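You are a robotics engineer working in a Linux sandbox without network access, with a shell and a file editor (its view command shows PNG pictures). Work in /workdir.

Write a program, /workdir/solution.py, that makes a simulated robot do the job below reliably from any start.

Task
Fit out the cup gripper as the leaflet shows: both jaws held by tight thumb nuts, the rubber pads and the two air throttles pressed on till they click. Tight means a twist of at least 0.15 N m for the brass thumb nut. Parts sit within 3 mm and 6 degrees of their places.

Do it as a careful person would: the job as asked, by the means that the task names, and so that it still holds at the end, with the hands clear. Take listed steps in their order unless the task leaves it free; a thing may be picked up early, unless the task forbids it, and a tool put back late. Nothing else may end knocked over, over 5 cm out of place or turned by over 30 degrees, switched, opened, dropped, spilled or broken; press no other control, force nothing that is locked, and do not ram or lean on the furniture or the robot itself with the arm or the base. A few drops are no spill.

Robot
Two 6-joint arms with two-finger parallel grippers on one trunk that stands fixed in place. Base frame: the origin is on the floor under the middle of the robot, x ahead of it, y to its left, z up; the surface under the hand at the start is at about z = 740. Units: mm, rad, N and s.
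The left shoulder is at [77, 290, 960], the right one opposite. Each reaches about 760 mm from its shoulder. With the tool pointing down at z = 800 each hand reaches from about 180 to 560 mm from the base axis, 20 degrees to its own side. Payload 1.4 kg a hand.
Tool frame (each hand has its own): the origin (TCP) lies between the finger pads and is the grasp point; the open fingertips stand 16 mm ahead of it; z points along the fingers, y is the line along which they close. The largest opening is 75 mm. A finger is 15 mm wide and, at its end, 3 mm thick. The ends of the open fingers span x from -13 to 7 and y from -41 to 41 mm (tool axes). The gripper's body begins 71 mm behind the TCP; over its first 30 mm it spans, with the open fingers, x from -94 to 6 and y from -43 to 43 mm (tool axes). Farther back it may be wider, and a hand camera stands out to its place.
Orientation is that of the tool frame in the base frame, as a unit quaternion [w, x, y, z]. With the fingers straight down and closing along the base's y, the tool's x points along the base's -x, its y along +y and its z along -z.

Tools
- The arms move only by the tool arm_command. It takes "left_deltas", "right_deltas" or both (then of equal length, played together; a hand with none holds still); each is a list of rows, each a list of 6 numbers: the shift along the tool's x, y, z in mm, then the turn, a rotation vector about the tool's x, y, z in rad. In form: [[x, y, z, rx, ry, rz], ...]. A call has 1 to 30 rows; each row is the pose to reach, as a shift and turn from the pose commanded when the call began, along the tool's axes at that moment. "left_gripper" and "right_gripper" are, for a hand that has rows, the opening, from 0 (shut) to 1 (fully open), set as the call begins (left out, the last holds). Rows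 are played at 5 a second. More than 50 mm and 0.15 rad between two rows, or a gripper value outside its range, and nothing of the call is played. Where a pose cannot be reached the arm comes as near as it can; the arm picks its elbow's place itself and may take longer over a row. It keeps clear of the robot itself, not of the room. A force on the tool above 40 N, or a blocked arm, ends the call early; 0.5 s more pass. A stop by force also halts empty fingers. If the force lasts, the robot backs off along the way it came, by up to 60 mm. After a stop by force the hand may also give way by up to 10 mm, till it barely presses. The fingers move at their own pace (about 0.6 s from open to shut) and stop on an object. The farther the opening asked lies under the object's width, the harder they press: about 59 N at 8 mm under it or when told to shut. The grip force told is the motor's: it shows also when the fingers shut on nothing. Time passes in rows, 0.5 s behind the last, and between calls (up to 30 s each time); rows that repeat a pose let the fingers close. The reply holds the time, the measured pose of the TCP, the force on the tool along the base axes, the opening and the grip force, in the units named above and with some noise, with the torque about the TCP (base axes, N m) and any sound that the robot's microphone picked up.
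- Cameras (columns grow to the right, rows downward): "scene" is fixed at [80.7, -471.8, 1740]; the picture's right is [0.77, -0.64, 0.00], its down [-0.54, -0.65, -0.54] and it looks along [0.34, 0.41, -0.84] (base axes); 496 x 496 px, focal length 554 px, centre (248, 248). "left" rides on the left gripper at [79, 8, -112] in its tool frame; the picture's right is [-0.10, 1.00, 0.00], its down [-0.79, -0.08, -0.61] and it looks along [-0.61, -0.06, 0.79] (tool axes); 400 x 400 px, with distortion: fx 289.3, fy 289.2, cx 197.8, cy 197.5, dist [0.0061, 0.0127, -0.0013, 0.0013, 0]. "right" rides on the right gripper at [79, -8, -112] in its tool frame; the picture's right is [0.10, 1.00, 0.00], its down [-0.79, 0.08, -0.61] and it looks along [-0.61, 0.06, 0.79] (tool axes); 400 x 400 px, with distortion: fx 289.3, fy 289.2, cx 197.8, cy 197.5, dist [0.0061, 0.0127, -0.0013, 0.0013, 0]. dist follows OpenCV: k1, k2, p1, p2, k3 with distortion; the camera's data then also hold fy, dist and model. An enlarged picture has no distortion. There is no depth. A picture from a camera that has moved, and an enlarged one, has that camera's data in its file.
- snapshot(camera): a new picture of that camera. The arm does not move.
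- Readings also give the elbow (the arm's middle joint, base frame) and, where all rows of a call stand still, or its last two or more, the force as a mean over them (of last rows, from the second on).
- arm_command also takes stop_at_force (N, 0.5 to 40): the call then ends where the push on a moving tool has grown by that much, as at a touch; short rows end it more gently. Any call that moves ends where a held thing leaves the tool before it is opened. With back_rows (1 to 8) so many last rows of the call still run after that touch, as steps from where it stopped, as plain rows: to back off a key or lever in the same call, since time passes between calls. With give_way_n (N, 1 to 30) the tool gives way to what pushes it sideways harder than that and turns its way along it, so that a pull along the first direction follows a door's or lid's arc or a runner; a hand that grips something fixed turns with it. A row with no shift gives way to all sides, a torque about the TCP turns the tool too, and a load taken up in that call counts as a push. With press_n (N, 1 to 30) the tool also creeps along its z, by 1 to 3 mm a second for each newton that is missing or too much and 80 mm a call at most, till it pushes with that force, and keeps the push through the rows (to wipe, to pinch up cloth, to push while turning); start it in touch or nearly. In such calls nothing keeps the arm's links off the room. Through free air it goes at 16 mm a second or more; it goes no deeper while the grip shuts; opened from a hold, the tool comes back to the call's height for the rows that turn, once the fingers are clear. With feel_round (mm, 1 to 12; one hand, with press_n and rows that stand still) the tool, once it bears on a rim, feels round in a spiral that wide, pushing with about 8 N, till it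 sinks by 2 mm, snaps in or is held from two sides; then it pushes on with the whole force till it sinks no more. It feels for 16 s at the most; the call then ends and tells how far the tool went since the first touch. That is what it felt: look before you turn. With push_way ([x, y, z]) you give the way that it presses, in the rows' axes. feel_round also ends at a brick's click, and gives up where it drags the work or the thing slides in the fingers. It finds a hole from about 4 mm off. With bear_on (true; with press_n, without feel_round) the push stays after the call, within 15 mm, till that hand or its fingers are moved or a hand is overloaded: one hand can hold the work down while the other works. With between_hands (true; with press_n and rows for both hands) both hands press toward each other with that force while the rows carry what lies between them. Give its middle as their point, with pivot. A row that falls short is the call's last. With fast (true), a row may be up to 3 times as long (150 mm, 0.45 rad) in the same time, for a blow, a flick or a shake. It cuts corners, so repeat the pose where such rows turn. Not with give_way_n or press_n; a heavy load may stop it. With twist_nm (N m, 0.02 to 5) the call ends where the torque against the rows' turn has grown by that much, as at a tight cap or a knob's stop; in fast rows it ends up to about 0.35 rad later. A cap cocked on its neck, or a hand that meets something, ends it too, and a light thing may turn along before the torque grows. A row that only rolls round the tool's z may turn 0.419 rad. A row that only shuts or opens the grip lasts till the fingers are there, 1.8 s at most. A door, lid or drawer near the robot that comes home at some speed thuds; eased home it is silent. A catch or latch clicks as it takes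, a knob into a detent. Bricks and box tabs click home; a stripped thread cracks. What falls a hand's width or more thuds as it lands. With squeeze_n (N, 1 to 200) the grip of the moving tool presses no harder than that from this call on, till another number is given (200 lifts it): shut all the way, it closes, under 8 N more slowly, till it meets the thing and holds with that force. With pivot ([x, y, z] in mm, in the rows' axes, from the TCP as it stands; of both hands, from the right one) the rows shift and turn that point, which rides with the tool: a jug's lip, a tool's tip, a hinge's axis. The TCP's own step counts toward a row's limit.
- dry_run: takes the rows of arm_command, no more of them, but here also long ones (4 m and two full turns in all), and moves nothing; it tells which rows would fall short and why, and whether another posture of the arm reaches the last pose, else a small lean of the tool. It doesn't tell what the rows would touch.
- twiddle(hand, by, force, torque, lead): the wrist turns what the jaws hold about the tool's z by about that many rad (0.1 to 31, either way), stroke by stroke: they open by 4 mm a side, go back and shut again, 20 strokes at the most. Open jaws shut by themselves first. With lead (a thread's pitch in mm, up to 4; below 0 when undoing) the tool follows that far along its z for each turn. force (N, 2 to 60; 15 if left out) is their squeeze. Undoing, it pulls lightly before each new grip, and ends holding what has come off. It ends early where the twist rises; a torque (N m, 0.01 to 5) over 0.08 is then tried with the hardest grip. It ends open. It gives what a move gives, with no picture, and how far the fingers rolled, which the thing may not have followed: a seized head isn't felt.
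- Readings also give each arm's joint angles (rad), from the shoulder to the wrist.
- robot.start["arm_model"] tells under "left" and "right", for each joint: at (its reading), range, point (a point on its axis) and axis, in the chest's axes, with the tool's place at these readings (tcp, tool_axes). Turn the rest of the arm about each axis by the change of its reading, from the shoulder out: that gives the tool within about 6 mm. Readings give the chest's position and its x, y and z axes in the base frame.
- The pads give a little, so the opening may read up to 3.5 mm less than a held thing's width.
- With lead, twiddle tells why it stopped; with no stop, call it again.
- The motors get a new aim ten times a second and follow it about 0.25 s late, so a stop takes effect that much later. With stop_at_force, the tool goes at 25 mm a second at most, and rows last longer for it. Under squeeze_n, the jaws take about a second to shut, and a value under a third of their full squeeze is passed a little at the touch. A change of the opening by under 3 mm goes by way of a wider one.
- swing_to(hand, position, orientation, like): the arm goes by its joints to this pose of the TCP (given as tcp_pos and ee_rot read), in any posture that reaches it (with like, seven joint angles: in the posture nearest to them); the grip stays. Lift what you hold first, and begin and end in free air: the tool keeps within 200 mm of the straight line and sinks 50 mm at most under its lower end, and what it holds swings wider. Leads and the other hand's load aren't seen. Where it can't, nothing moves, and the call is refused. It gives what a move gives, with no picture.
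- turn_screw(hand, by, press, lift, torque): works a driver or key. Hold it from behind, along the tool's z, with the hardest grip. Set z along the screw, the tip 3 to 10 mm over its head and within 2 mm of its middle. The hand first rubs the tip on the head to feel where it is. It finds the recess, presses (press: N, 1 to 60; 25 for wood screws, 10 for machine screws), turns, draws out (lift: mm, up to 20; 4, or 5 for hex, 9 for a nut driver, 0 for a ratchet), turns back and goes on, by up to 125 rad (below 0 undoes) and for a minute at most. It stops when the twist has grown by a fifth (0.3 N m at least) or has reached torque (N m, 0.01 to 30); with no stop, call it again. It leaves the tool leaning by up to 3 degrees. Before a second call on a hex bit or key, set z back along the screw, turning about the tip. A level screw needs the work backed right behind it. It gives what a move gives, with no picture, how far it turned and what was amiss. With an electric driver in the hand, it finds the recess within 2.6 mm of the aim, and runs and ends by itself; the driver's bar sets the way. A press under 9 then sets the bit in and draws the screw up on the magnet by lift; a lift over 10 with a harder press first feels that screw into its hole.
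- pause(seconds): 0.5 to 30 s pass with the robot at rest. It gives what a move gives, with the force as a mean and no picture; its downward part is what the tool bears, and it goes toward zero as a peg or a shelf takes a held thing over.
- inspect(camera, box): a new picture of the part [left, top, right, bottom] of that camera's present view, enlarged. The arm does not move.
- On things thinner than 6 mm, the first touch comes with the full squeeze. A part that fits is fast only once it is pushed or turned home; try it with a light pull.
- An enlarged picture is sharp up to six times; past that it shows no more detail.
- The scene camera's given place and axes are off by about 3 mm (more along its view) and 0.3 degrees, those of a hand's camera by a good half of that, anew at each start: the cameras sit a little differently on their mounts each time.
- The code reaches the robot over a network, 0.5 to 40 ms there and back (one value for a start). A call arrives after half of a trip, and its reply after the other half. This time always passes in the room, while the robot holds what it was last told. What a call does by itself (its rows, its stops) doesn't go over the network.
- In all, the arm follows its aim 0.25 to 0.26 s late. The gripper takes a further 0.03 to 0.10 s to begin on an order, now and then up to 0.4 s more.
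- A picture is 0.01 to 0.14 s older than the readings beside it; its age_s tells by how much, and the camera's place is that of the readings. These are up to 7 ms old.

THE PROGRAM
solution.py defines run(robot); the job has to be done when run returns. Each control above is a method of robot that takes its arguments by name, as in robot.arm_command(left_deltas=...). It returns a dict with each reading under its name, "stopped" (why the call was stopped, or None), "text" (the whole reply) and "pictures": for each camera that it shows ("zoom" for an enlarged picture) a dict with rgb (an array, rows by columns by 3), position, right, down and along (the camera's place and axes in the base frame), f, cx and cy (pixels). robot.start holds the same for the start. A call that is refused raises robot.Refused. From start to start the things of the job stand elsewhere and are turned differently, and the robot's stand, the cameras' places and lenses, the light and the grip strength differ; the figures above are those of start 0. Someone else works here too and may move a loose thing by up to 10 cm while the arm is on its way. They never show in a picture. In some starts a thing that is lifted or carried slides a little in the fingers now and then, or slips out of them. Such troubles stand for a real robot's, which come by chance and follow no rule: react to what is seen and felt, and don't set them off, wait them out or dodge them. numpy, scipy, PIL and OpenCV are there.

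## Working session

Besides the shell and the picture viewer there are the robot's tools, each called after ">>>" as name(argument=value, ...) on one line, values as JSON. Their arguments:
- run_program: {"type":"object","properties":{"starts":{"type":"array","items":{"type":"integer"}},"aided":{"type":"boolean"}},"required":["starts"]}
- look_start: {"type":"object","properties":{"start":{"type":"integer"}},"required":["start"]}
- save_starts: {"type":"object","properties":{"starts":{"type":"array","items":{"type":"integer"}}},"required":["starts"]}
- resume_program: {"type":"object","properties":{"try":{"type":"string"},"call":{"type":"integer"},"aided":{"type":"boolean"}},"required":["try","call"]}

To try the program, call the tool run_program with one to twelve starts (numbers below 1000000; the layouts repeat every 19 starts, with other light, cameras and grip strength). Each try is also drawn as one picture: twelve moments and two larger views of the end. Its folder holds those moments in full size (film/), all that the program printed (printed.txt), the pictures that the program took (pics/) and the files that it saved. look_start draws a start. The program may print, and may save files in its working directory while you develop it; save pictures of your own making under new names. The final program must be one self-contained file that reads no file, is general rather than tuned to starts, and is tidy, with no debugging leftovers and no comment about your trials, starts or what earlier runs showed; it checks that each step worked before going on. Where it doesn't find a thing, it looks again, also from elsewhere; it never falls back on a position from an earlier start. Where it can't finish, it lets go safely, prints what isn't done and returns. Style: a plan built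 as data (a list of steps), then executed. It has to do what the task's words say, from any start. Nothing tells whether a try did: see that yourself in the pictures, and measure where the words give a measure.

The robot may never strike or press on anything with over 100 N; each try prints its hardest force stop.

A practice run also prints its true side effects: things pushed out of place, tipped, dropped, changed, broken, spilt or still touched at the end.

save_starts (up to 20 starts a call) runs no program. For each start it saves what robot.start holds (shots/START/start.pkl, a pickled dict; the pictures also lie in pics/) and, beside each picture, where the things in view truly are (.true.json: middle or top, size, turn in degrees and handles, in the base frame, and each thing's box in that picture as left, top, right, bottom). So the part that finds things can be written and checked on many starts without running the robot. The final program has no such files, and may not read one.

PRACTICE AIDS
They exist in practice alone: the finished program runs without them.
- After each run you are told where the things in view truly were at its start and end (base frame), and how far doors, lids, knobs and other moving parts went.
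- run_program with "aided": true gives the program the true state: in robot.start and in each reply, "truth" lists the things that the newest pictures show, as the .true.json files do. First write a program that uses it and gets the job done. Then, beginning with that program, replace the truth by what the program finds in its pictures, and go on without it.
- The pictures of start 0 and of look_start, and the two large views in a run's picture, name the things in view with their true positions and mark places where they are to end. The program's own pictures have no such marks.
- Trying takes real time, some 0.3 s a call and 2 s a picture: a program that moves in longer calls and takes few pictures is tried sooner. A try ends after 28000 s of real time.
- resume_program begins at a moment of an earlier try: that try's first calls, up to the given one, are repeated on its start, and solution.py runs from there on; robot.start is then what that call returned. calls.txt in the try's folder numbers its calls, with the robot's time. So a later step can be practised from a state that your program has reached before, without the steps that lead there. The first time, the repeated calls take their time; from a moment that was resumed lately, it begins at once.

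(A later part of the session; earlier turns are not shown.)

```bash
cd /workdir && cat src/c_vision.py
```

```text
# ---------------------------------------------------------------- seeing

class View:
    """A picture and the pose of the camera that took it."""

    def __init__(self, picture, pose):
        self.image = cv2.GaussianBlur(np.asarray(picture['rgb'], np.float32), (0, 0), 0.7)
        self.size, self.focal = len(self.image), picture['f']
        self.middle = np.array([picture['cx'], picture['cy']]) - 0.5
        self.place(pose)

    def place(self, pose):
        self.axes, self.eye = pose[:3, :3], pose[:3, 3]

    def local(self, points):
        return (points - self.eye) @ self.axes

    def pixels(self, points):
        local = self.local(points)
        return self.middle + self.focal * local[..., :2] / np.maximum(local[..., 2:], 1)

    def rays(self, pixels):
        return unit(np.insert((pixels - self.middle) / self.focal, 2, 1, axis=-1) @ self.axes.T)

    def on_level(self, pixels, z):
        """Where the rays through pixels meet the height z."""
        rays = self.rays(pixels)
        return self.eye + rays * (z - self.eye[2]) / np.minimum(rays[..., 2:], -1e-3)

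    def shows(self, points, screens, border=3):
        pixels = self.pixels(points)
        shown = ((pixels > border) & (pixels < self.size - 1 - border)).all(1) & (self.local(points)[:, 2] > 20)
        for screen in screens:
            shown[shown] = ~screen.hides(self.eye, points[shown], 0.3)
        return shown

    def sample(self, pixels):
        pixels = pixels.astype(np.float32)
        return cv2.remap(self.image, pixels[..., 0], pixels[..., 1], cv2.INTER_LINEAR,
                         borderMode=cv2.BORDER_REPLICATE)

    def cover(self, things, colours=None):
        """A mask of the pixels in which the things show, or their solids of some colours."""
        mask = np.zeros((self.size, self.size), np.uint8)
        for thing in things:
            for solid in thing.solids:
                if colours is None or solid.colour in colours:
                    corners = self.pixels(apply(thing.pose, solid.corners)).clip(-2e4, 2e4)
                    cv2.fillConvexPoly(mask, cv2.convexHull(corners.round().astype(np.int32)), 1)
        return mask

    def window(self, image, point, reach, size):
        """A view of `reach` round a point, cut from an image that goes with this view."""
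        scale = size / 2 / reach * self.local(point)[Z] / self.focal
        offset = size / 2 - scale * self.pixels(point)
        window = copy.copy(self)
        window.size, window.focal, window.middle = size, scale * self.focal, scale * self.middle + offset
        window.image = cv2.warpAffine(image, np.c_[scale * np.eye(2), offset], (size, size))
        return window

    def patches(self, screens, anywhere=()):
        """Yields the patches that stand out from the table; those of some colours also on the screens."""
        def free(colours):
            return cv2.dilate(self.cover(screens, colours), np.ones((9, 9))) == 0

        level, beside = np.log(self.image + 12), free(None)
        table = level[beside & on_bench(self.on_level(np.mgrid[:self.size, :self.size].T, TABLE))]
        if not len(table):
            return
        red, green, blue = np.moveaxis(level - np.median(table, 0), -1, 0)
        warm, yellow = red - green, green - blue
        masks = {'orange': (warm > 0.5) & (yellow > 0.25), 'red': (warm > 0.4) & (yellow < 0.25),
                 'brass': (warm < 0.5) & (yellow > 0.35) & (yellow > 1.6 * warm), 'blue': yellow + warm < -0.55,
                 'dark': (green < -0.9) & (np.abs(warm) < 0.25) & (np.abs(yellow) < 0.25)}
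        for colour, mask in masks.items():
            scope = free((colour, None)) if colour in anywhere else beside
            mask = cv2.morphologyEx((mask & scope).astype(np.uint8), cv2.MORPH_OPEN, np.ones((2, 2)))
            count, labels = cv2.connectedComponents(cv2.dilate(mask, np.ones((5, 5))))
            for label in range(1, count):
                yield Patch(colour, np.argwhere((labels == label) & (mask > 0))[:, ::-1], scope)


Patch = namedtuple('Patch', 'colour pixels scope')      # the scope is the mask in which it was sought


def on_bench(points):
    """Whether points lie over the part of the table that the arms can work on."""
    return (points[..., X] > 190) & (np.hypot(points[..., X] - 60, np.abs(points[..., Y]) - 300) < 790)


def tint(rgb, colour):
    """A measure that is higher on things of that colour than beside them."""
    red, green, blue = np.moveaxis(rgb, -1, 0)
    total = red + green + blue + 30
    if colour == 'dark':
        return -np.log(total) / 1.2
    if colour == 'blue':
        return np.clip((blue - red) / total / 0.25, 0, 1)
    if colour == 'brass':
        return np.clip(((green - blue) / total - 0.07) / 0.12, 0, 1)
    return np.clip(((red - green) / total - 0.1) / 0.2, 0, 1)


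def find_edges(view, things, screens, reach):
    """Seeks the picture's edge within `reach` pixels of each outline point of the things.

    Returns the points, their normals in the picture, the edges' places along them, and weights.
    """
    found = []
    for thing in things:
        outline = thing.outline(view.eye)
        shown = view.shows(outline[0], [other for other in (*things, *screens) if other is not thing])
        found.append([column[shown] for column in outline])
    points, normals, colours = (np.concatenate(column) for column in zip(*found))
    pixels, normals = view.pixels(points), unit((normals @ view.axes)[:, :2])
    if not len(points):
        return points, normals, np.zeros(0), np.zeros(0)
    steps = np.arange(-int(reach) - 3, int(reach) + 3.1, 0.5)
    lines = pixels[:, None] + steps[:, None] * normals[:, None]
    aside = (normals[:, ::-1] * (1, -1))[:, None]
    profile = sum(view.sample(lines + k * aside) for k in (-1, 0, 1)) / 3
    slope, steps = norm(profile[:, 6:-2] - profile[:, 2:-6], axis=2), steps[4:-4]
    weight = np.minimum(slope / 40, 1)
    for colour in set(colours) - {'any'}:
        rows = colours == colour
        level, dark = tint(profile[rows], colour), tint(profile[rows], 'dark')
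        shaded = np.clip(2 - profile[rows][:, :-8].sum(2) / 35, 0, 1)      # deep shade has no colour to tell
        drop = np.maximum(level[:, :-8] - level[:, 8:], shaded * (dark[:, :-8] - dark[:, 8:]))
        weight[rows] = np.clip(drop / 0.4, 0, 1) * np.minimum(slope[rows] / 15, 1)
    score, rows = weight * np.sqrt(slope), np.arange(len(points))
    score[:, 1:-1] *= (slope[:, 1:-1] >= slope[:, :-2]) & (slope[:, 1:-1] > slope[:, 2:])
    # Edges are preferred near the one slide of the whole outline that most of them agree on.
    slides = np.mgrid[-1:1:21j, -1:1:21j].reshape(2, -1)
    slides = slides[:, norm(slides, axis=0) <= 1]
    columns = np.searchsorted(steps, reach * normals @ slides - 0.25).clip(0, len(steps) - 1)
    votes = gaussian_filter1d(score, 1 + reach / 4)[rows[:, None], columns].sum(0)
    agreed = reach * normals @ slides[:, np.argmax(votes * (1 - 0.25 * dot(slides.T, slides.T)))]
    best = (score * np.exp(-((steps - agreed[:, None]) / max(2, reach / 2)) ** 2))[:, 1:-1].argmax(1) + 1
    a, b, c = (slope[rows, best + k] for k in (-1, 0, 1))
    offset = steps[best] + 0.5 * np.clip(0.5 * (a - c) / np.minimum(a - 2 * b + c, -1e-6), -1, 1)
    return points, normals, dot(pixels, normals) + offset, weight[rows, best] * (score[rows, best] > 0)


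Match = namedtuple('Match', 'motion quality count surprise')


def match(views, things, screens, spread, reach, frame=None, motion=np.eye(4)):
    """Finds the rigid motion that lays the things' outlines on the edges in the views.

    `spread` is how far the things may be off (three shifts and three turns in `frame`, or about
    the first thing's middle) and `reach` how far from the outlines edges are sought at first.
    The quality of the match is the share of the outline that has an edge under it in the end,
    its surprise the motion measured in spreads.
    """
    frame = things[0].pose @ shift(*things[0].middle) if frame is None else frame
    stiffness = 1 / np.square(spread)
    scales = [view.focal / norm(frame[:3, 3] - view.eye) for view in views]
    row, hits = to_row(inv(frame) @ motion @ frame), []
    finest = 0.6 if things[0].solids is NUT_SOLIDS else 0.3          # a knurl's outline is wavy
    for span in np.geomspace(reach, finest, 2 + int(2.2 * np.log(reach / finest))):
        moved = [Thing(thing.solids, motion @ thing.pose) for thing in things]
        spans = [max(2.0, span * scale) for scale in scales]
        edges = [find_edges(view, moved, screens, s) for view, s in zip(views, spans)]
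        undo = inv(motion)
        for tolerance in (4, 2, 1, 1):
            matrix, pull, hits = np.diag(stiffness), -stiffness * row, []
            for view, s, (points, normals, places, weights) in zip(views, spans, edges):
                points = apply(motion @ undo, points)
                local, miss = view.local(points), (places - dot(view.pixels(points), normals)) / (0.35 * s)
                rate = np.c_[normals, -dot(normals, local[:, :2]) / local[:, 2]] @ view.axes.T @ frame[:3, :3]
                rate *= view.focal / local[:, 2:] / (0.35 * s)
                rate = np.c_[rate, np.cross(apply(inv(frame), points) - row[:3], rate)]
                trust = weights / (1 + (miss / tolerance) ** 2) ** 2
                matrix, pull = matrix + rate.T @ (rate * trust[:, None]), pull + rate.T @ (trust * miss)
                hits += list((np.abs(miss) < 1.7) & (weights > 0.15))
            row = row + np.linalg.solve(matrix, pull)
            motion = frame @ from_row(row) @ inv(frame)
    sketch(views, things, screens, motion, hits, row)  #DBG
    return Match(motion, sum(hits) / max(len(hits), 20), len(hits), np.abs(row / spread).max())


def search(views, things, screens, spread, reach, frame=None):
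    """Matches things and, while the outcome is doubtful, starts again from there and from round about."""
    best = match(views, things, screens, spread, reach, frame)
    around = [shift(*step * reach * axis) for axis in views[0].axes.T[:2] for step in (1.6, -1.6)]
    for start in (None, *around, None):
        if best.quality < (0.8 if start is None else 0.6):
            found = match(views, things, screens, spread, reach, frame, best.motion if start is None else start)
            best = found if found.quality > best.quality + 0.02 else best
    return best


STANDING = (5, 5, 3, 0.015, 0.015, 0.1)     # how far a loose part may be from where it seems to be
FALLEN = (4, 4, 4, 0.12, 0.12, 0.12)


def best_match(views, options, screens, reach, quality, spread=None, least=30, insist=False):
    """Matches each option, moving it accordingly, and returns the best if that is good enough."""
    best, record = None, -np.inf
    for option in options:
        leeway = spread or (STANDING if lean(option.pose) < 0.1 else FALLEN)
        found = (search if insist else match)(views, [option], screens, leeway, reach)
        option.pose = found.motion @ option.pose
        score = (found.quality - 0.4) * np.sqrt(found.count)
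        if found.quality > quality and found.count >= least and found.surprise < 5 and score > record:
            best, record = option, score
            if insist and found.quality > 0.82:
                break
    return best


def attitudes(kind, fallen):
    """Groups of the ways in which a part may be turned, standing or also fallen over."""
    yaws = turn(Z, np.arange(0, 2 * np.pi, np.pi / 24))
    if kind.round:
        tumbles = [turn(X, np.pi), *yaws[::4] @ turn(X, np.pi / 2)]
        return [[attitude] for attitude in [np.eye(4)] + tumbles * fallen]
    tumbles = [turn(Y, [-0.25, 0, 0.25]) @ turn(X, roll) for roll in np.arange(0.2, 2 * np.pi, np.pi / 7)]
    return [(half[:, None] @ tumble).reshape(-1, 4, 4)
            for tumble in [np.eye(4)] + tumbles * fallen for half in np.split(yaws, 2)]


def guesses(kind, view, patch, level, fallen):
    """The poses, resting at a level, in which a part of that kind covers a patch best."""
    part = Thing(kind.solids, np.eye(4))
    point = view.on_level(patch.pixels.mean(0), level + 10)
    area = on_bench(point) * len(patch.pixels) * (view.local(point)[Z] / view.focal) ** 2
    if not (70 < area < 1500 if kind.round else 1000 < area < 12000):
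        return []
    evidence = -patch.scope.astype(np.float32)
    evidence[patch.pixels[:, Y], patch.pixels[:, X]] = 1
    window = view.window(evidence, point, 1.7 * part.radius, 100)

    def fit(attitude):
        height = ((part.middle - part.corners) @ attitude[Z, :3]).max()
        centred = attitude @ shift(*-part.middle)
        part.pose = shift(*window.on_level(np.full(2, 50), level + height)) @ centred
        template = window.cover([part], [kind.colour])[18:82, 18:82].astype(np.float32)
        _, score, _, corner = cv2.minMaxLoc(cv2.matchTemplate(window.image, template, cv2.TM_CCORR))
        return score, shift(*window.on_level(np.add(corner, 32), level + height)) @ centred

    fits = [max(map(fit, group), key=lambda fit: fit[0]) for group in attitudes(kind, fallen)]
    return [Thing(kind.solids, pose, kind) for score, pose in fits if score > 0.6 * max(fit[0] for fit in fits)]
```

```bash
cd /workdir && cat src/d_arm.py src/e_bench.py
```

```text
# ---------------------------------------------------------------- an arm

DOWN = turn(Y, np.pi)
PINCH = shift(0.5, 0, 9.5)                  # the middle of the fingertips' faces, in the tool frame
UPPER_ARM, FOREARM, FOREARM_BEND = 264.0, np.hypot(245, 60), np.arctan2(60, 245)
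LINKS = (shift(20), shift(z=UPPER_ARM) @ turn(Y, -np.pi / 2), shift(245, 0, 60), shift(74), np.eye(4),
         shift(166.3, 0, -44) @ turn(Y, np.pi / 2))
JOINT_AXES = (Z, Y, Y, Y, Z, X)
LOWEST = np.array([-1.9, -1.4, 0.50, -1.50, -1.50, -2.03])
HIGHEST = np.array([1.9, 1.95, 2.85, 1.50, 1.50, 2.03])
RESERVE = np.array([0.3, 0.2, 0.12, 0.05, 0.08, 0.08])      # plans keep this far from the joints' ends
STIFFNESS = np.array([80e3, 80e3, 80e3, 10e3, 10e3, 10e3])  # N mm per rad
SHAKE = np.array([0.004, 0.012, -0.012, 0.012, 0.005, 0.005])
FADING = np.outer([1, -0.83, 0.67, -0.54, 0.42, -0.33, 0.25, -0.17, 0], SHAKE)
CRUISE = TABLE + 150                        # the fingertips travel at this height or above it
FULL_OPENING = 75.0


def stance(x, y, z, yaw, tilt):
    """The hand with its fingertips at a point, leaning by `tilt` so that it points along `yaw`."""
    return shift(x, y, z) @ turn(Z, yaw) @ turn(Y, -tilt) @ DOWN @ inv(PINCH)


class Arm:
    """One arm with its gripper and camera. Poses given to it and by it are true ones."""

    def __init__(self, robot, side):
        self.robot, self.side, self.reply = robot, side, robot.start
        self.sign = 1 if side == 'left' else -1
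        self.base = np.round(robot.start['chest position']) + (60, 300 * self.sign, 0)
        self.aim = self.reading             # what the robot was last told, in terms of its readings
        self.adrift = True                  # whether the robot's own aim may differ from that
        self.offsets = np.zeros(6)          # true joint angles less their readings
        self.skew = np.eye(4)               # the error that is left near the present work
        self.opening = FULL_OPENING
        self.clicked = False                # whether the part last handled was heard to click on
        self.held = None                    # the part in the hand, with its pose in the tool frame
        picture = robot.start['pictures'][side]
        axes = Rotation.from_matrix(np.transpose([picture[key] for key in ('right', 'down', 'along')]))
        self.mount = inv(self.reading) @ make_pose(picture['position'], axes)
        self.mount_known = False
        self.lens = picture

    def read(self, name):
        return np.array(self.reply[f'{self.side}_{name}'])

    @property
    def reading(self):
        return make_pose(self.read('tcp_pos'), Rotation.from_quat(np.roll(self.read('ee_rot'), -1)))

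    @property
    def pose(self):
        return self.true(self.reading)

    @property
    def hand(self):
        return Thing(hand_solids(max(self.read('width'), self.held.kind.width + 1 if self.held else 0)), self.pose)

    @property
    def load(self):
        """The part in the hand, with its pose in the room."""
        return Thing(self.held.solids, self.pose @ self.held.pose, self.held.kind)

    def listen(self, reply):
        sounds = str(reply.get('heard', ''))
        if sounds: note('HEARD', sounds)  #DBG
        if 'snap' in sounds or 'pop' in sounds:
            self.clicked = sounds.rfind('snap') > sounds.rfind('pop')

    # kinematics

    def frames(self, angles):
        """The frame of each joint, and last that of the tool."""
        frames = [shift(*self.base)]
        for axis, angle, link in zip(JOINT_AXES, np.moveaxis(angles, -1, 0), LINKS):
            frames.append(frames[-1] @ turn(axis, angle) @ link)
        return frames

    def solve(self, pose):
        """Joint angles for poses. Beyond the arm's reach the elbow's angle is out of its range."""
        wrist = shift(*-self.base) @ pose @ inv(LINKS[-1])
        swing = np.arctan2(wrist[..., Y, 3], wrist[..., X, 3])
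        wrist = turn(Z, -swing) @ wrist
        pitch = np.arctan2(-wrist[..., Z, X], wrist[..., X, X])
        out, high = wrist[..., X, 3] - 20 - 74 * np.cos(pitch), wrist[..., Z, 3] + 74 * np.sin(pitch)
        cosine = (out ** 2 + high ** 2 - UPPER_ARM ** 2 - FOREARM ** 2) / (2 * UPPER_ARM * FOREARM)
        bend = np.arccos(np.clip(cosine, -1, np.cos(LOWEST[2] - FOREARM_BEND)))
        shoulder = np.arctan2(out, high) - np.arctan2(FOREARM * np.sin(bend), UPPER_ARM + FOREARM * np.cos(bend))
        elbow = bend + FOREARM_BEND
        return np.stack([swing, shoulder, elbow - (cosine - np.cos(bend)), pitch - shoulder - elbow + np.pi / 2,
                         np.arcsin(np.clip(wrist[..., Y, X], -1, 1)),
                         np.arctan2(-wrist[..., Y, Z], wrist[..., Y, Y])], -1)

    def true(self, reading):
        return self.skew @ self.frames(self.solve(reading) + self.offsets)[-1]

    def angles(self, pose):
        """The joint readings at which the hand truly is at a pose."""
        return self.solve(inv(self.skew) @ pose) - self.offsets

    def room(self, pose):
        """How far each joint is from the end of what plans may use of it."""
        angles = self.angles(pose)
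        return np.minimum(angles - LOWEST, HIGHEST - angles) - RESERVE

    def strain(self, pose):
        """How awkward poses are for the arm; 100 and more where it does not get there."""
        room, angles = self.room(pose), self.angles(pose)
        short = -room.min(-1)
        cost = np.exp(-room.clip(0) / 0.15) @ (1, 1, 4, 1, 1, 1) + 0.3 * (angles[..., 4:] ** 2).sum(-1)
        return cost + np.where(short > 0, 100 + 100 * short, 0)

    def raised(self, pose, height):
        """A pose lifted, and drawn toward the shoulder as far as the arm's length asks."""
        inward = unit((self.base - pose[:3, 3])[:2])
        poses = shift(*np.outer(inward, np.arange(0, 150, 3)), height) @ pose
        return poses[np.argmax(self.room(poses)[:, 2] > -0.03)]

    def pressing(self, pose, force):
        """The joint aims at which the soft arm, held at a pose, presses with a force."""
        angles = self.angles(pose)
        frames = self.frames(angles)
        tip = (frames[-1] @ PINCH)[:3, 3]
        levers = [np.cross(frame[:3, axis], tip - frame[:3, 3]) for frame, axis in zip(frames, JOINT_AXES)]
        return angles + np.dot(levers, force) / STIFFNESS

    def route(self, poses):
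        """Joint angles, closely spaced, along arcs about the shoulder from the aim through poses."""
        marks = []
        for pose in (self.true(self.aim), *poses):
            x, y, z = (pose @ PINCH)[:3, 3] - self.base
            swing = np.arctan2(y, x)
            attitude = Rotation.from_matrix((turn(Z, -swing) @ pose @ DOWN)[:3, :3])
            marks.append([swing, np.hypot(x, y), z, *attitude.as_euler('ZYX')])
        dense = np.vstack([np.linspace(a, b, 60) for a, b in zip(marks, marks[1:])])
        dense = gaussian_filter1d(np.pad(dense, ((20, 20), (0, 0)), 'edge'), 5, 0, mode='nearest')
        swing, out, z, yaw, pitch, bank = dense.T
        return self.angles(shift(*self.base) @ turn(Z, swing) @ shift(out, 0, z) @ turn(Z, yaw)
                           @ turn(Y, pitch) @ turn(X, bank) @ DOWN @ inv(PINCH)).clip(LOWEST, HIGHEST)

    def lengths(self, angles):
        """The steps between joint aims, in rows."""
        poses = self.frames(angles)[-1]
        steps = to_row(inv(poses[:-1]) @ poses[1:])
        return np.maximum(norm(steps[:, :3], axis=1) / 42, norm(steps[:, 3:], axis=1) / 0.135)

    def paced(self, angles, pace):
        """Picks rows from a dense route so that the arm starts and stops gently."""
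        effort = np.maximum(self.lengths(angles), np.abs(np.diff(angles[:, :4], axis=0)).max(1) / 0.12) / pace
        done = np.r_[0, np.cumsum(effort + 1e-9)]
        count = int(np.ceil(done[-1] + min(2.0, 1.5 * done[-1])))
        speed = np.minimum(np.minimum(np.arange(count), np.arange(count)[::-1]) + 0.5, 2)
        marks = done[-1] * np.cumsum(speed) / speed.sum()
        return np.column_stack([np.interp(marks, done, column) for column in angles.T])

    # motion

    def play(self, angles, **options):
        """Sends rows of joint aims to the robot, split where they would be too long."""
        angles = np.vstack([self.solve(self.aim), angles]).clip(LOWEST, HIGHEST)
        pieces = 1 + self.lengths(angles) // (3 if options.get('fast') else 1.05)
        poses = self.frames(np.vstack([np.linspace(a, b, int(count) + 1)[1:]
                                       for a, b, count in zip(angles, angles[1:], pieces)]))[-1]
        for first in range(0, len(poses), 30):
            chunk = poses[first:first + 30]
            self.reply = self.robot.arm_command(**options, **{
                f'{self.side}_deltas': to_row(inv(self.aim) @ chunk).tolist(),
                f'{self.side}_gripper': self.opening / FULL_OPENING})
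            self.aim = chunk[-1]
            self.listen(self.reply)
            trouble = self.reply['stopped'] or next((key for key in self.reply if 'out of reach' in key), None)
            if trouble:
                note('trouble', trouble, self.reply.get(trouble), self.read('force'), self.read('joint angles'))  #DBG
                self.aim, self.adrift = self.reading, True
                raise Setback(trouble)

    def move(self, *poses, pace=1.0, settle=False, wait=False, **options):
        """Moves through poses. To settle, it ends with a fading shake that frees sticking joints."""
        angles = self.paced(self.route(poses), pace)
        self.play(np.vstack([angles, angles[-1] + FADING[:len(FADING) * settle], *[angles[-1]] * wait]), **options)

    def aloft(self, pose):
        return self.raised(pose, max(0.0, CRUISE - (pose @ PINCH)[Z, 3]))

    def travel(self, pose, **options):
        """Moves to a pose by way of the free air above the work."""
        if self.adrift:
            self.move(self.aloft(self.pose))
            turned = np.roll(Rotation.from_matrix(self.aim[:3, :3]).as_quat(), 1)
            self.reply = self.robot.swing_to(hand=self.side, position=self.aim[:3, 3].tolist(),
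                                             orientation=turned.tolist(), like=self.read('joint angles').tolist())
            self.adrift = False
        self.skew = np.eye(4)
        self.move(self.aloft(self.true(self.aim)), self.aloft(pose), pose, **options)

    def grip(self, opening):
        self.opening = opening
        self.rest()

    def rest(self):
        self.play([self.solve(self.aim)])

    def park(self):
        aside = stance(290, 440 * self.sign, TABLE + 210, 0.55 * self.sign, 0.1)
        if norm((self.pose - aside)[:3, 3]) > 30:
            self.travel(aside)

    # camera

    def look(self, points=None, margin=0.0):
        """Takes a picture; with points, one that is enlarged to hold them and a margin round them."""
        lens = View(self.lens, self.pose @ self.mount)
        half, middle = lens.size / 2, np.full(2, lens.size / 2)
        if points is not None:
            pixels = lens.pixels(points).clip(0, lens.size)
            extra = margin * lens.focal / norm(points.mean(0) - lens.eye)
            half = np.clip(np.ptp(pixels, axis=0).max() / 2 + extra, lens.size / 12, half)
            middle = np.clip((pixels.min(0) + pixels.max(0)) / 2, half, lens.size - half)
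        reply = self.robot.inspect(camera=self.side, box=np.r_[middle - half, middle + half].tolist())
        self.listen(reply)
        return View(reply['pictures']['zoom'], self.pose @ self.mount)

    def find_fingers(self):
        """Learns how the camera sits on the hand from how the fingers show in its picture."""
        if self.mount_known:
            return
        found = match([self.look()], [self.hand], [], (3, 3, 3, 0.004, 0.004, 0.004), 6)
        note('fingers', self.side, found.quality, to_row(inv(self.pose) @ found.motion @ self.pose))  #DBG
        if found.quality > 0.6:
            self.mount = inv(self.pose) @ inv(found.motion) @ self.pose @ self.mount
            self.mount_known = True


# ---------------------------------------------------------------- knowing where things are

SIGHT = np.array([-0.39, 0, 0.92])          # in the tool frame: where the fingers leave the camera's view free
FIXTURE_VIEWS = ((400, 0.45, 0.0), (290, 0.25, 0.45), (330, 0.6, -0.45),      # distance, tilt, yaw
                 (340, 0.3, 0.0), (370, 0.55, 0.4), (300, 0.3, -0.3))
FIXTURE_SEARCH = ((590, 30), (590, 160), (590, -130), (470, 0), (700, 0))
LOOKOUTS = ((330, 90), (560, 300), (400, 400), (520, 480), (680, 280), (470, 170), (270, 260), (680, 130))


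class Bench:
    """Both arms, and what is known of the things on the table."""

    def __init__(self, robot):
        self.arms = [Arm(robot, 'left'), Arm(robot, 'right')]
        self.fixture = None
        self.fitted = {}                    # the parts on the fixture, by the names of their steps
        self.fast = []                      # those of them that can no longer shift
        self.loose = []
        self.sightings = []                 # arm, joint readings, and its hand's pose in the fixture's frame

    @property
    def built(self):
        return [self.fixture, *self.fitted.values()] if self.fixture else []

    def use(self, arm):
        """Gets the other arm out of the way."""
        self.arms[arm is self.arms[0]].park()

    def look_from_above(self, arm, point, wish):
        """Aims the camera at a point from about the wished distance, tilt and yaw."""
        self.use(arm)
        choices = np.array(list(itertools.product(np.arange(250, 560, 25), np.arange(-0.2, 0.85, 0.1),
                                                  np.arange(-0.9, 1, 0.15))))
        distance, tilt, yaw = choices.T
        yaw = yaw + np.arctan2(point[Y] - arm.base[Y], point[X] - arm.base[X])
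        target = arm.mount[:3, 3] + distance[:, None] * SIGHT
        poses = shift(*point) @ turn(Z, yaw) @ turn(Y, -tilt) @ DOWN @ shift(*-target.T)
        cost = arm.strain(poses) + (((choices - wish) / (60, 0.25, 0.3)) ** 2).sum(1)
        cost += 100 * ((poses @ PINCH)[:, Z, 3] < CRUISE)
        arm.opening = FULL_OPENING
        arm.travel(poses[cost.argmin()], wait=True)

    def look_over(self, point, distance=300):
        """Aims the nearer arm's camera at a point of the table; returns that arm."""
        arm = self.arms[int(point[Y] < 0)]
        self.look_from_above(arm, (*point[:2], TABLE), (distance, 0.2, 0))
        return arm

    def survey(self, kinds):
        """Finds the fixture, corrects both arms' readings on it, and finds a part of each kind listed."""
        for (x, y), arm in itertools.product(FIXTURE_SEARCH, self.arms[::-1]):
            if self.fixture is None:
                self.look_from_above(arm, (x, y, TABLE + 30), FIXTURE_VIEWS[0])
                self.fixture = self.spot_fixture(arm)
        if self.fixture is None:
            raise Setback('the cup gripper was not found')
        for arm in self.arms[::-1]:
            wishes = list(FIXTURE_VIEWS)
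            while sum(sighting[0] is arm for sighting in self.sightings) < 3:
                if not wishes:
                    raise Setback(f'the {arm.side} camera does not make out the cup gripper')
                self.look_from_above(arm, self.fixture.centre, wishes.pop(0))
                if seen := self.spot_fixture(arm):
                    self.sightings.append((arm, arm.solve(arm.reading), inv(seen.pose) @ arm.pose))
                    self.calibrate()
            self.scan(arm)
            for x, y in LOOKOUTS[:3]:
                self.scan(self.look_over((x, y * arm.sign), 400))
        for (x, y), sign in itertools.product(LOOKOUTS[3:], (1, -1)):
            if Counter(kind.name for kind in kinds) - Counter(part.kind.name for part in self.loose):
                self.scan(self.look_over((x, y * sign), 400))

    def spot_fixture(self, arm):
        """Finds the fixture in a picture, starting from what may be its blue or its red port mark."""
        arm.find_fingers()
        view, hand, solids = arm.look(), arm.hand, fixture_solids()
        marks = [(view.on_level(pixels, TABLE + BODY_TOP).mean(0), SLIDER_Y if colour == 'blue' else -SLIDER_Y)
                 for colour, pixels in view.blobs([hand]) if colour in ('red', 'blue') and 55 < len(pixels) < 900]
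        poses = [self.fixture.pose] if self.fixture else []
        poses += [shift(*mark) @ turn(Z, yaw) @ shift(-PORT_X, -y, -BODY_TOP)
                  for yaw in (0, 0.4, -0.4) for mark, y in marks if on_bench(mark)]
        options = [Thing(solids, pose) for pose in poses]
        return best_match([view], options, [hand], (20, 20, 20, 0.06, 0.06, 0.15), 16, 0.78, 200, insist=True)

    def calibrate(self):
        """Fits the joints' offsets and the fixture's place to all sightings so far."""
        def misses(values):
            self.arms[0].offsets, self.arms[1].offsets = values[:6], values[6:12]
            self.fixture.pose = shift(*values[12:14], TABLE) @ turn(Z, values[14])
            errors = [to_row(inv(arm.frames(angles + arm.offsets)[-1]) @ self.fixture.pose @ hand)
                      for arm, angles, hand in self.sightings]
            return np.r_[np.ravel(errors / np.repeat([0.8, 0.003], 3)), values[:12] / 0.025]

        first = np.r_[np.zeros(12), self.fixture.pose[:2, 3], heading(self.fixture.pose)]
        misses(least_squares(misses, first, loss='soft_l1', f_scale=2, x_scale='jac').x)
        note('calib', self.arms[0].offsets * 1e3, self.arms[1].offsets * 1e3, to_row(self.fixture.pose), np.abs(misses(np.r_[self.arms[0].offsets, self.arms[1].offsets, self.fixture.pose[:2, 3], heading(self.fixture.pose)])[:-12].reshape(-1, 6)).max(0))  #DBG

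    def scan(self, arm):
        """Brings the list of loose parts up to date for what the camera shows."""
        view, screens = arm.look(), [arm.hand, *self.built]
        confirmed, fresh = [], []
        for colour, pixels in view.blobs(screens):
            ground = view.on_level(pixels, TABLE + 8)
            known = [part for part in self.loose + fresh if part.kind.colour == colour
                     and np.median(part.distance(ground)) < 12]
            options = [Thing(kind.solids, pose, kind) for kind in KINDS if kind.colour == colour
                       for pose in guesses(kind, view, pixels)]
            confirmed += known
            if not known and best_match([view], options, screens, STANDING, 8, quality=0.45):
                if part := best_match([arm.look(ground, 15)], options, screens, STANDING, 5, 0.6, insist=True):
                    fresh.append(part)
                    note('found', part.kind.name, part.centre, heading(part.pose)); obs(arm, part)  #DBG
        for part in self.loose:  #DBG
            if not (part in confirmed or not view.shows(part.points, screens, 15).all()): note('gone', part.kind.name, part.centre)  #DBG
        self.loose = fresh + [part for part in self.loose
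                              if part in confirmed or not view.shows(part.points, screens, 15).all()]

    def locate(self, arm, part, margin, quality):
        """Measures a loose part anew; False if it is no longer there."""
        screens = [arm.hand, *self.built, *(other for other in self.loose if other is not part)]
        seen = best_match([arm.look(part.points, margin)], [Thing(part.solids, part.pose)], screens,
                          STANDING, 7, quality, insist=True)
        part.pose = (seen or part).pose
        return seen is not None

    def find(self, kind):
        """Returns a loose part of that kind that has just been seen where it was seen before."""
        lookouts = [(x, y * sign) for x, y in LOOKOUTS for sign in (1, -1)]
        for _ in range(len(lookouts) + 6):
            known = [part for part in self.loose if part.kind is kind]
            if known:
                part = min(known, key=lambda part: norm(part.centre - self.fixture.centre))
                arm = self.look_over(part.centre)
                if not self.locate(arm, part, 20, 0.6):
                    self.loose.remove(part)
                self.scan(arm)
                if part in self.loose:
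                    return part
            elif lookouts:
                self.scan(self.look_over(lookouts.pop(0), 400))
        raise Setback(f'no {kind.name} was found')


# ---------------------------------------------------------------- choosing grips

# One carry: the hand's pose in the part's frame, and the part's poses at both ends.
Leg = namedtuple('Leg', 'cost arm grip start end final')
TILTS = np.r_[-0.1:0.65:0.1, 0.66:1.01:0.0425]
SPINS = np.arange(-np.pi, np.pi, np.pi / 18)
RELAY_SPOTS = list(itertools.product(range(290, 471, 45), range(-200, 201, 50)))
RELAY_COST = 3.0
PLAY = 18.0                                 # how much wider than a part the fingers open


def grips(kind):
    """The poses of the hand in a part's frame in which it can hold that part."""
    heights = kind.grip_z + 6.5 * (np.cos(TILTS) + np.abs(np.sin(TILTS)))
    return np.vstack([stance(kind.grip_x, 0, heights, yaw, TILTS) for yaw in ((0,) if kind.round else (0, np.pi))])


def crowding(poses, opening, things):
    """How near the hand comes to things in each pose; 100 and more where it would touch."""
    local = hand_points(opening)
    points = local @ poses[:, :3, :3].transpose(0, 2, 1) + poses[:, None, :3, 3]
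    need = np.clip(0.04 * (8 - local[:, Z]), 0, 6)
    cost = np.zeros(len(poses))
    for distance in (points[..., Z] - TABLE + 3, *(thing.distance(points) for thing in things)):
        slack = (distance - need).min(1)
        cost += np.where(slack < 0, 100 - slack, 4 * np.exp(-np.abs(slack) / 5))
    return cost


def handling(arm, kind, poses, things):
    """For each of a part's poses and each grip: the cost, and the part's pose as best spun for it."""
    spun = poses[:, None] @ turn(Z, SPINS if kind.round else np.zeros(1))
    hands = spun[:, :, None] @ grips(kind)
    cost = arm.strain(hands) + 20 * (1 + hands[..., Z, Z]) ** 2
    within = cost < 100
    cost[within] += crowding(hands[within], kind.width + PLAY, things)
    return cost.min(1), np.take_along_axis(spun, cost.argmin(1)[..., None, None], 1)


def swing_range(arm, kind, seat, grip, things):
    """The widest run of spins in which an arm can hold a round part on its seat with that grip."""
    hands = seat @ turn(Z, SPINS) @ grip
    free = (arm.strain(hands) + crowding(hands, kind.width + PLAY, things) < 100) & (arm.room(hands)[:, 2] > 0.1)
    runs = [SPINS[list(run)] for ok, run in itertools.groupby(range(len(free)), free.__getitem__) if ok]
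    return max(runs, key=len, default=SPINS[:1])


def free_spots(part, things):
    """Poses on the table between the arms in which a part stands clear of other things."""
    spots = np.array([shift(x, y, TABLE) @ turn(Z, yaw) @ shift(*-part.middle[:2])
                      for x, y in RELAY_SPOTS for yaw in ((0,) if part.kind.round else SPINS[::3])])
    corners = np.array([apply(spot, part.corners) for spot in spots])
    return spots[np.all([thing.distance(corners).min(1) > 25 for thing in things], 0)]


def plan_hold(bench, kind, pose, things):
    """The best hold on a part that stays where it is."""
    legs = []
    for arm in bench.arms:
        (costs,), (spun,) = handling(arm, kind, pose[None], things)
        best = costs.argmin()
        legs.append(Leg(costs[best], arm, grips(kind)[best], spun[best], spun[best], True))
    leg = min(legs, key=lambda leg: leg.cost)
    if leg.cost >= 100:
        raise Setback(f'no hand gets at the {kind.name}')
    return leg


def plan_leg(bench, part, seat):
    """The next carry toward a seat: straight there, or to a spot on the table for a new grip."""
    kind, things = part.kind, bench.built + [other for other in bench.loose if other is not part]
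    picks = {arm: handling(arm, kind, part.pose[None], things) for arm in bench.arms}
    places = {arm: handling(arm, kind, seat[None], things) for arm in bench.arms}
    for arm, (index, grip) in itertools.product(bench.arms, enumerate(grips(kind)) if kind is NUT else ()):
        spins = swing_range(arm, kind, seat, grip, things)
        places[arm][0][0, index] += 3 / (np.ptp(spins) + 0.01)
        places[arm][1][0, index] = seat @ turn(Z, spins[-1])

    def best(arm, cost, ends, final):
        total = picks[arm][0] + cost
        end, grip = np.unravel_index(total.argmin(), total.shape)
        return Leg(total.min(), arm, grips(kind)[grip], picks[arm][1][0, grip], ends[end, grip], final)

    legs = [best(arm, *places[arm], True) for arm in bench.arms]
    ideal = sum(min(cost.min() for cost, _ in table.values()) for table in (picks, places))
    if min(leg.cost for leg in legs) > ideal + RELAY_COST:
        spots = free_spots(part, things)
        stops = {arm: handling(arm, kind, spots, things) for arm in bench.arms}
        onward = np.min([(stops[arm][0] + places[arm][0]).min(1) for arm in bench.arms], 0)
        onward = RELAY_COST + np.minimum(onward, 40 + onward / 20)
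        legs += [best(arm, stops[arm][0] + onward[:, None], stops[arm][1], False) for arm in bench.arms]
    leg = min(legs, key=lambda leg: leg.cost)
    note('leg', kind.name, np.array([l.cost for l in legs]), leg.arm.side, 'tilt', np.arccos(-leg.grip[2, 2]), 'from', leg.start[:3, 3], heading(leg.start), 'to', leg.end[:3, 3], heading(leg.end), leg.final)  #DBG
    if leg.cost >= 100:
        raise Setback(f'no hand gets at the {kind.name}')
    return leg


# How a nut is turned: the hand's pose in its frame, and its spins at the start and end of a stroke.
Stroke = namedtuple('Stroke', 'arm seat grip start end')


def plan_stroke(bench, seat):
    """The longest stroke that a hand can give a nut without leaning too far."""
    options = []
    for arm, (tilt, grip) in itertools.product(bench.arms, zip(TILTS[:-2], grips(NUT))):
        spins = swing_range(arm, NUT, seat, grip, bench.built)
        options.append((np.ptp(spins) - 2 * max(tilt, 0.65), Stroke(arm, seat, grip, spins[-1], spins[0])))
    stroke = max(options, key=lambda option: option[0])[1]
    if stroke.start - stroke.end < 0.3:
        raise Setback('no hand can turn the thumb nut')
    return stroke
```

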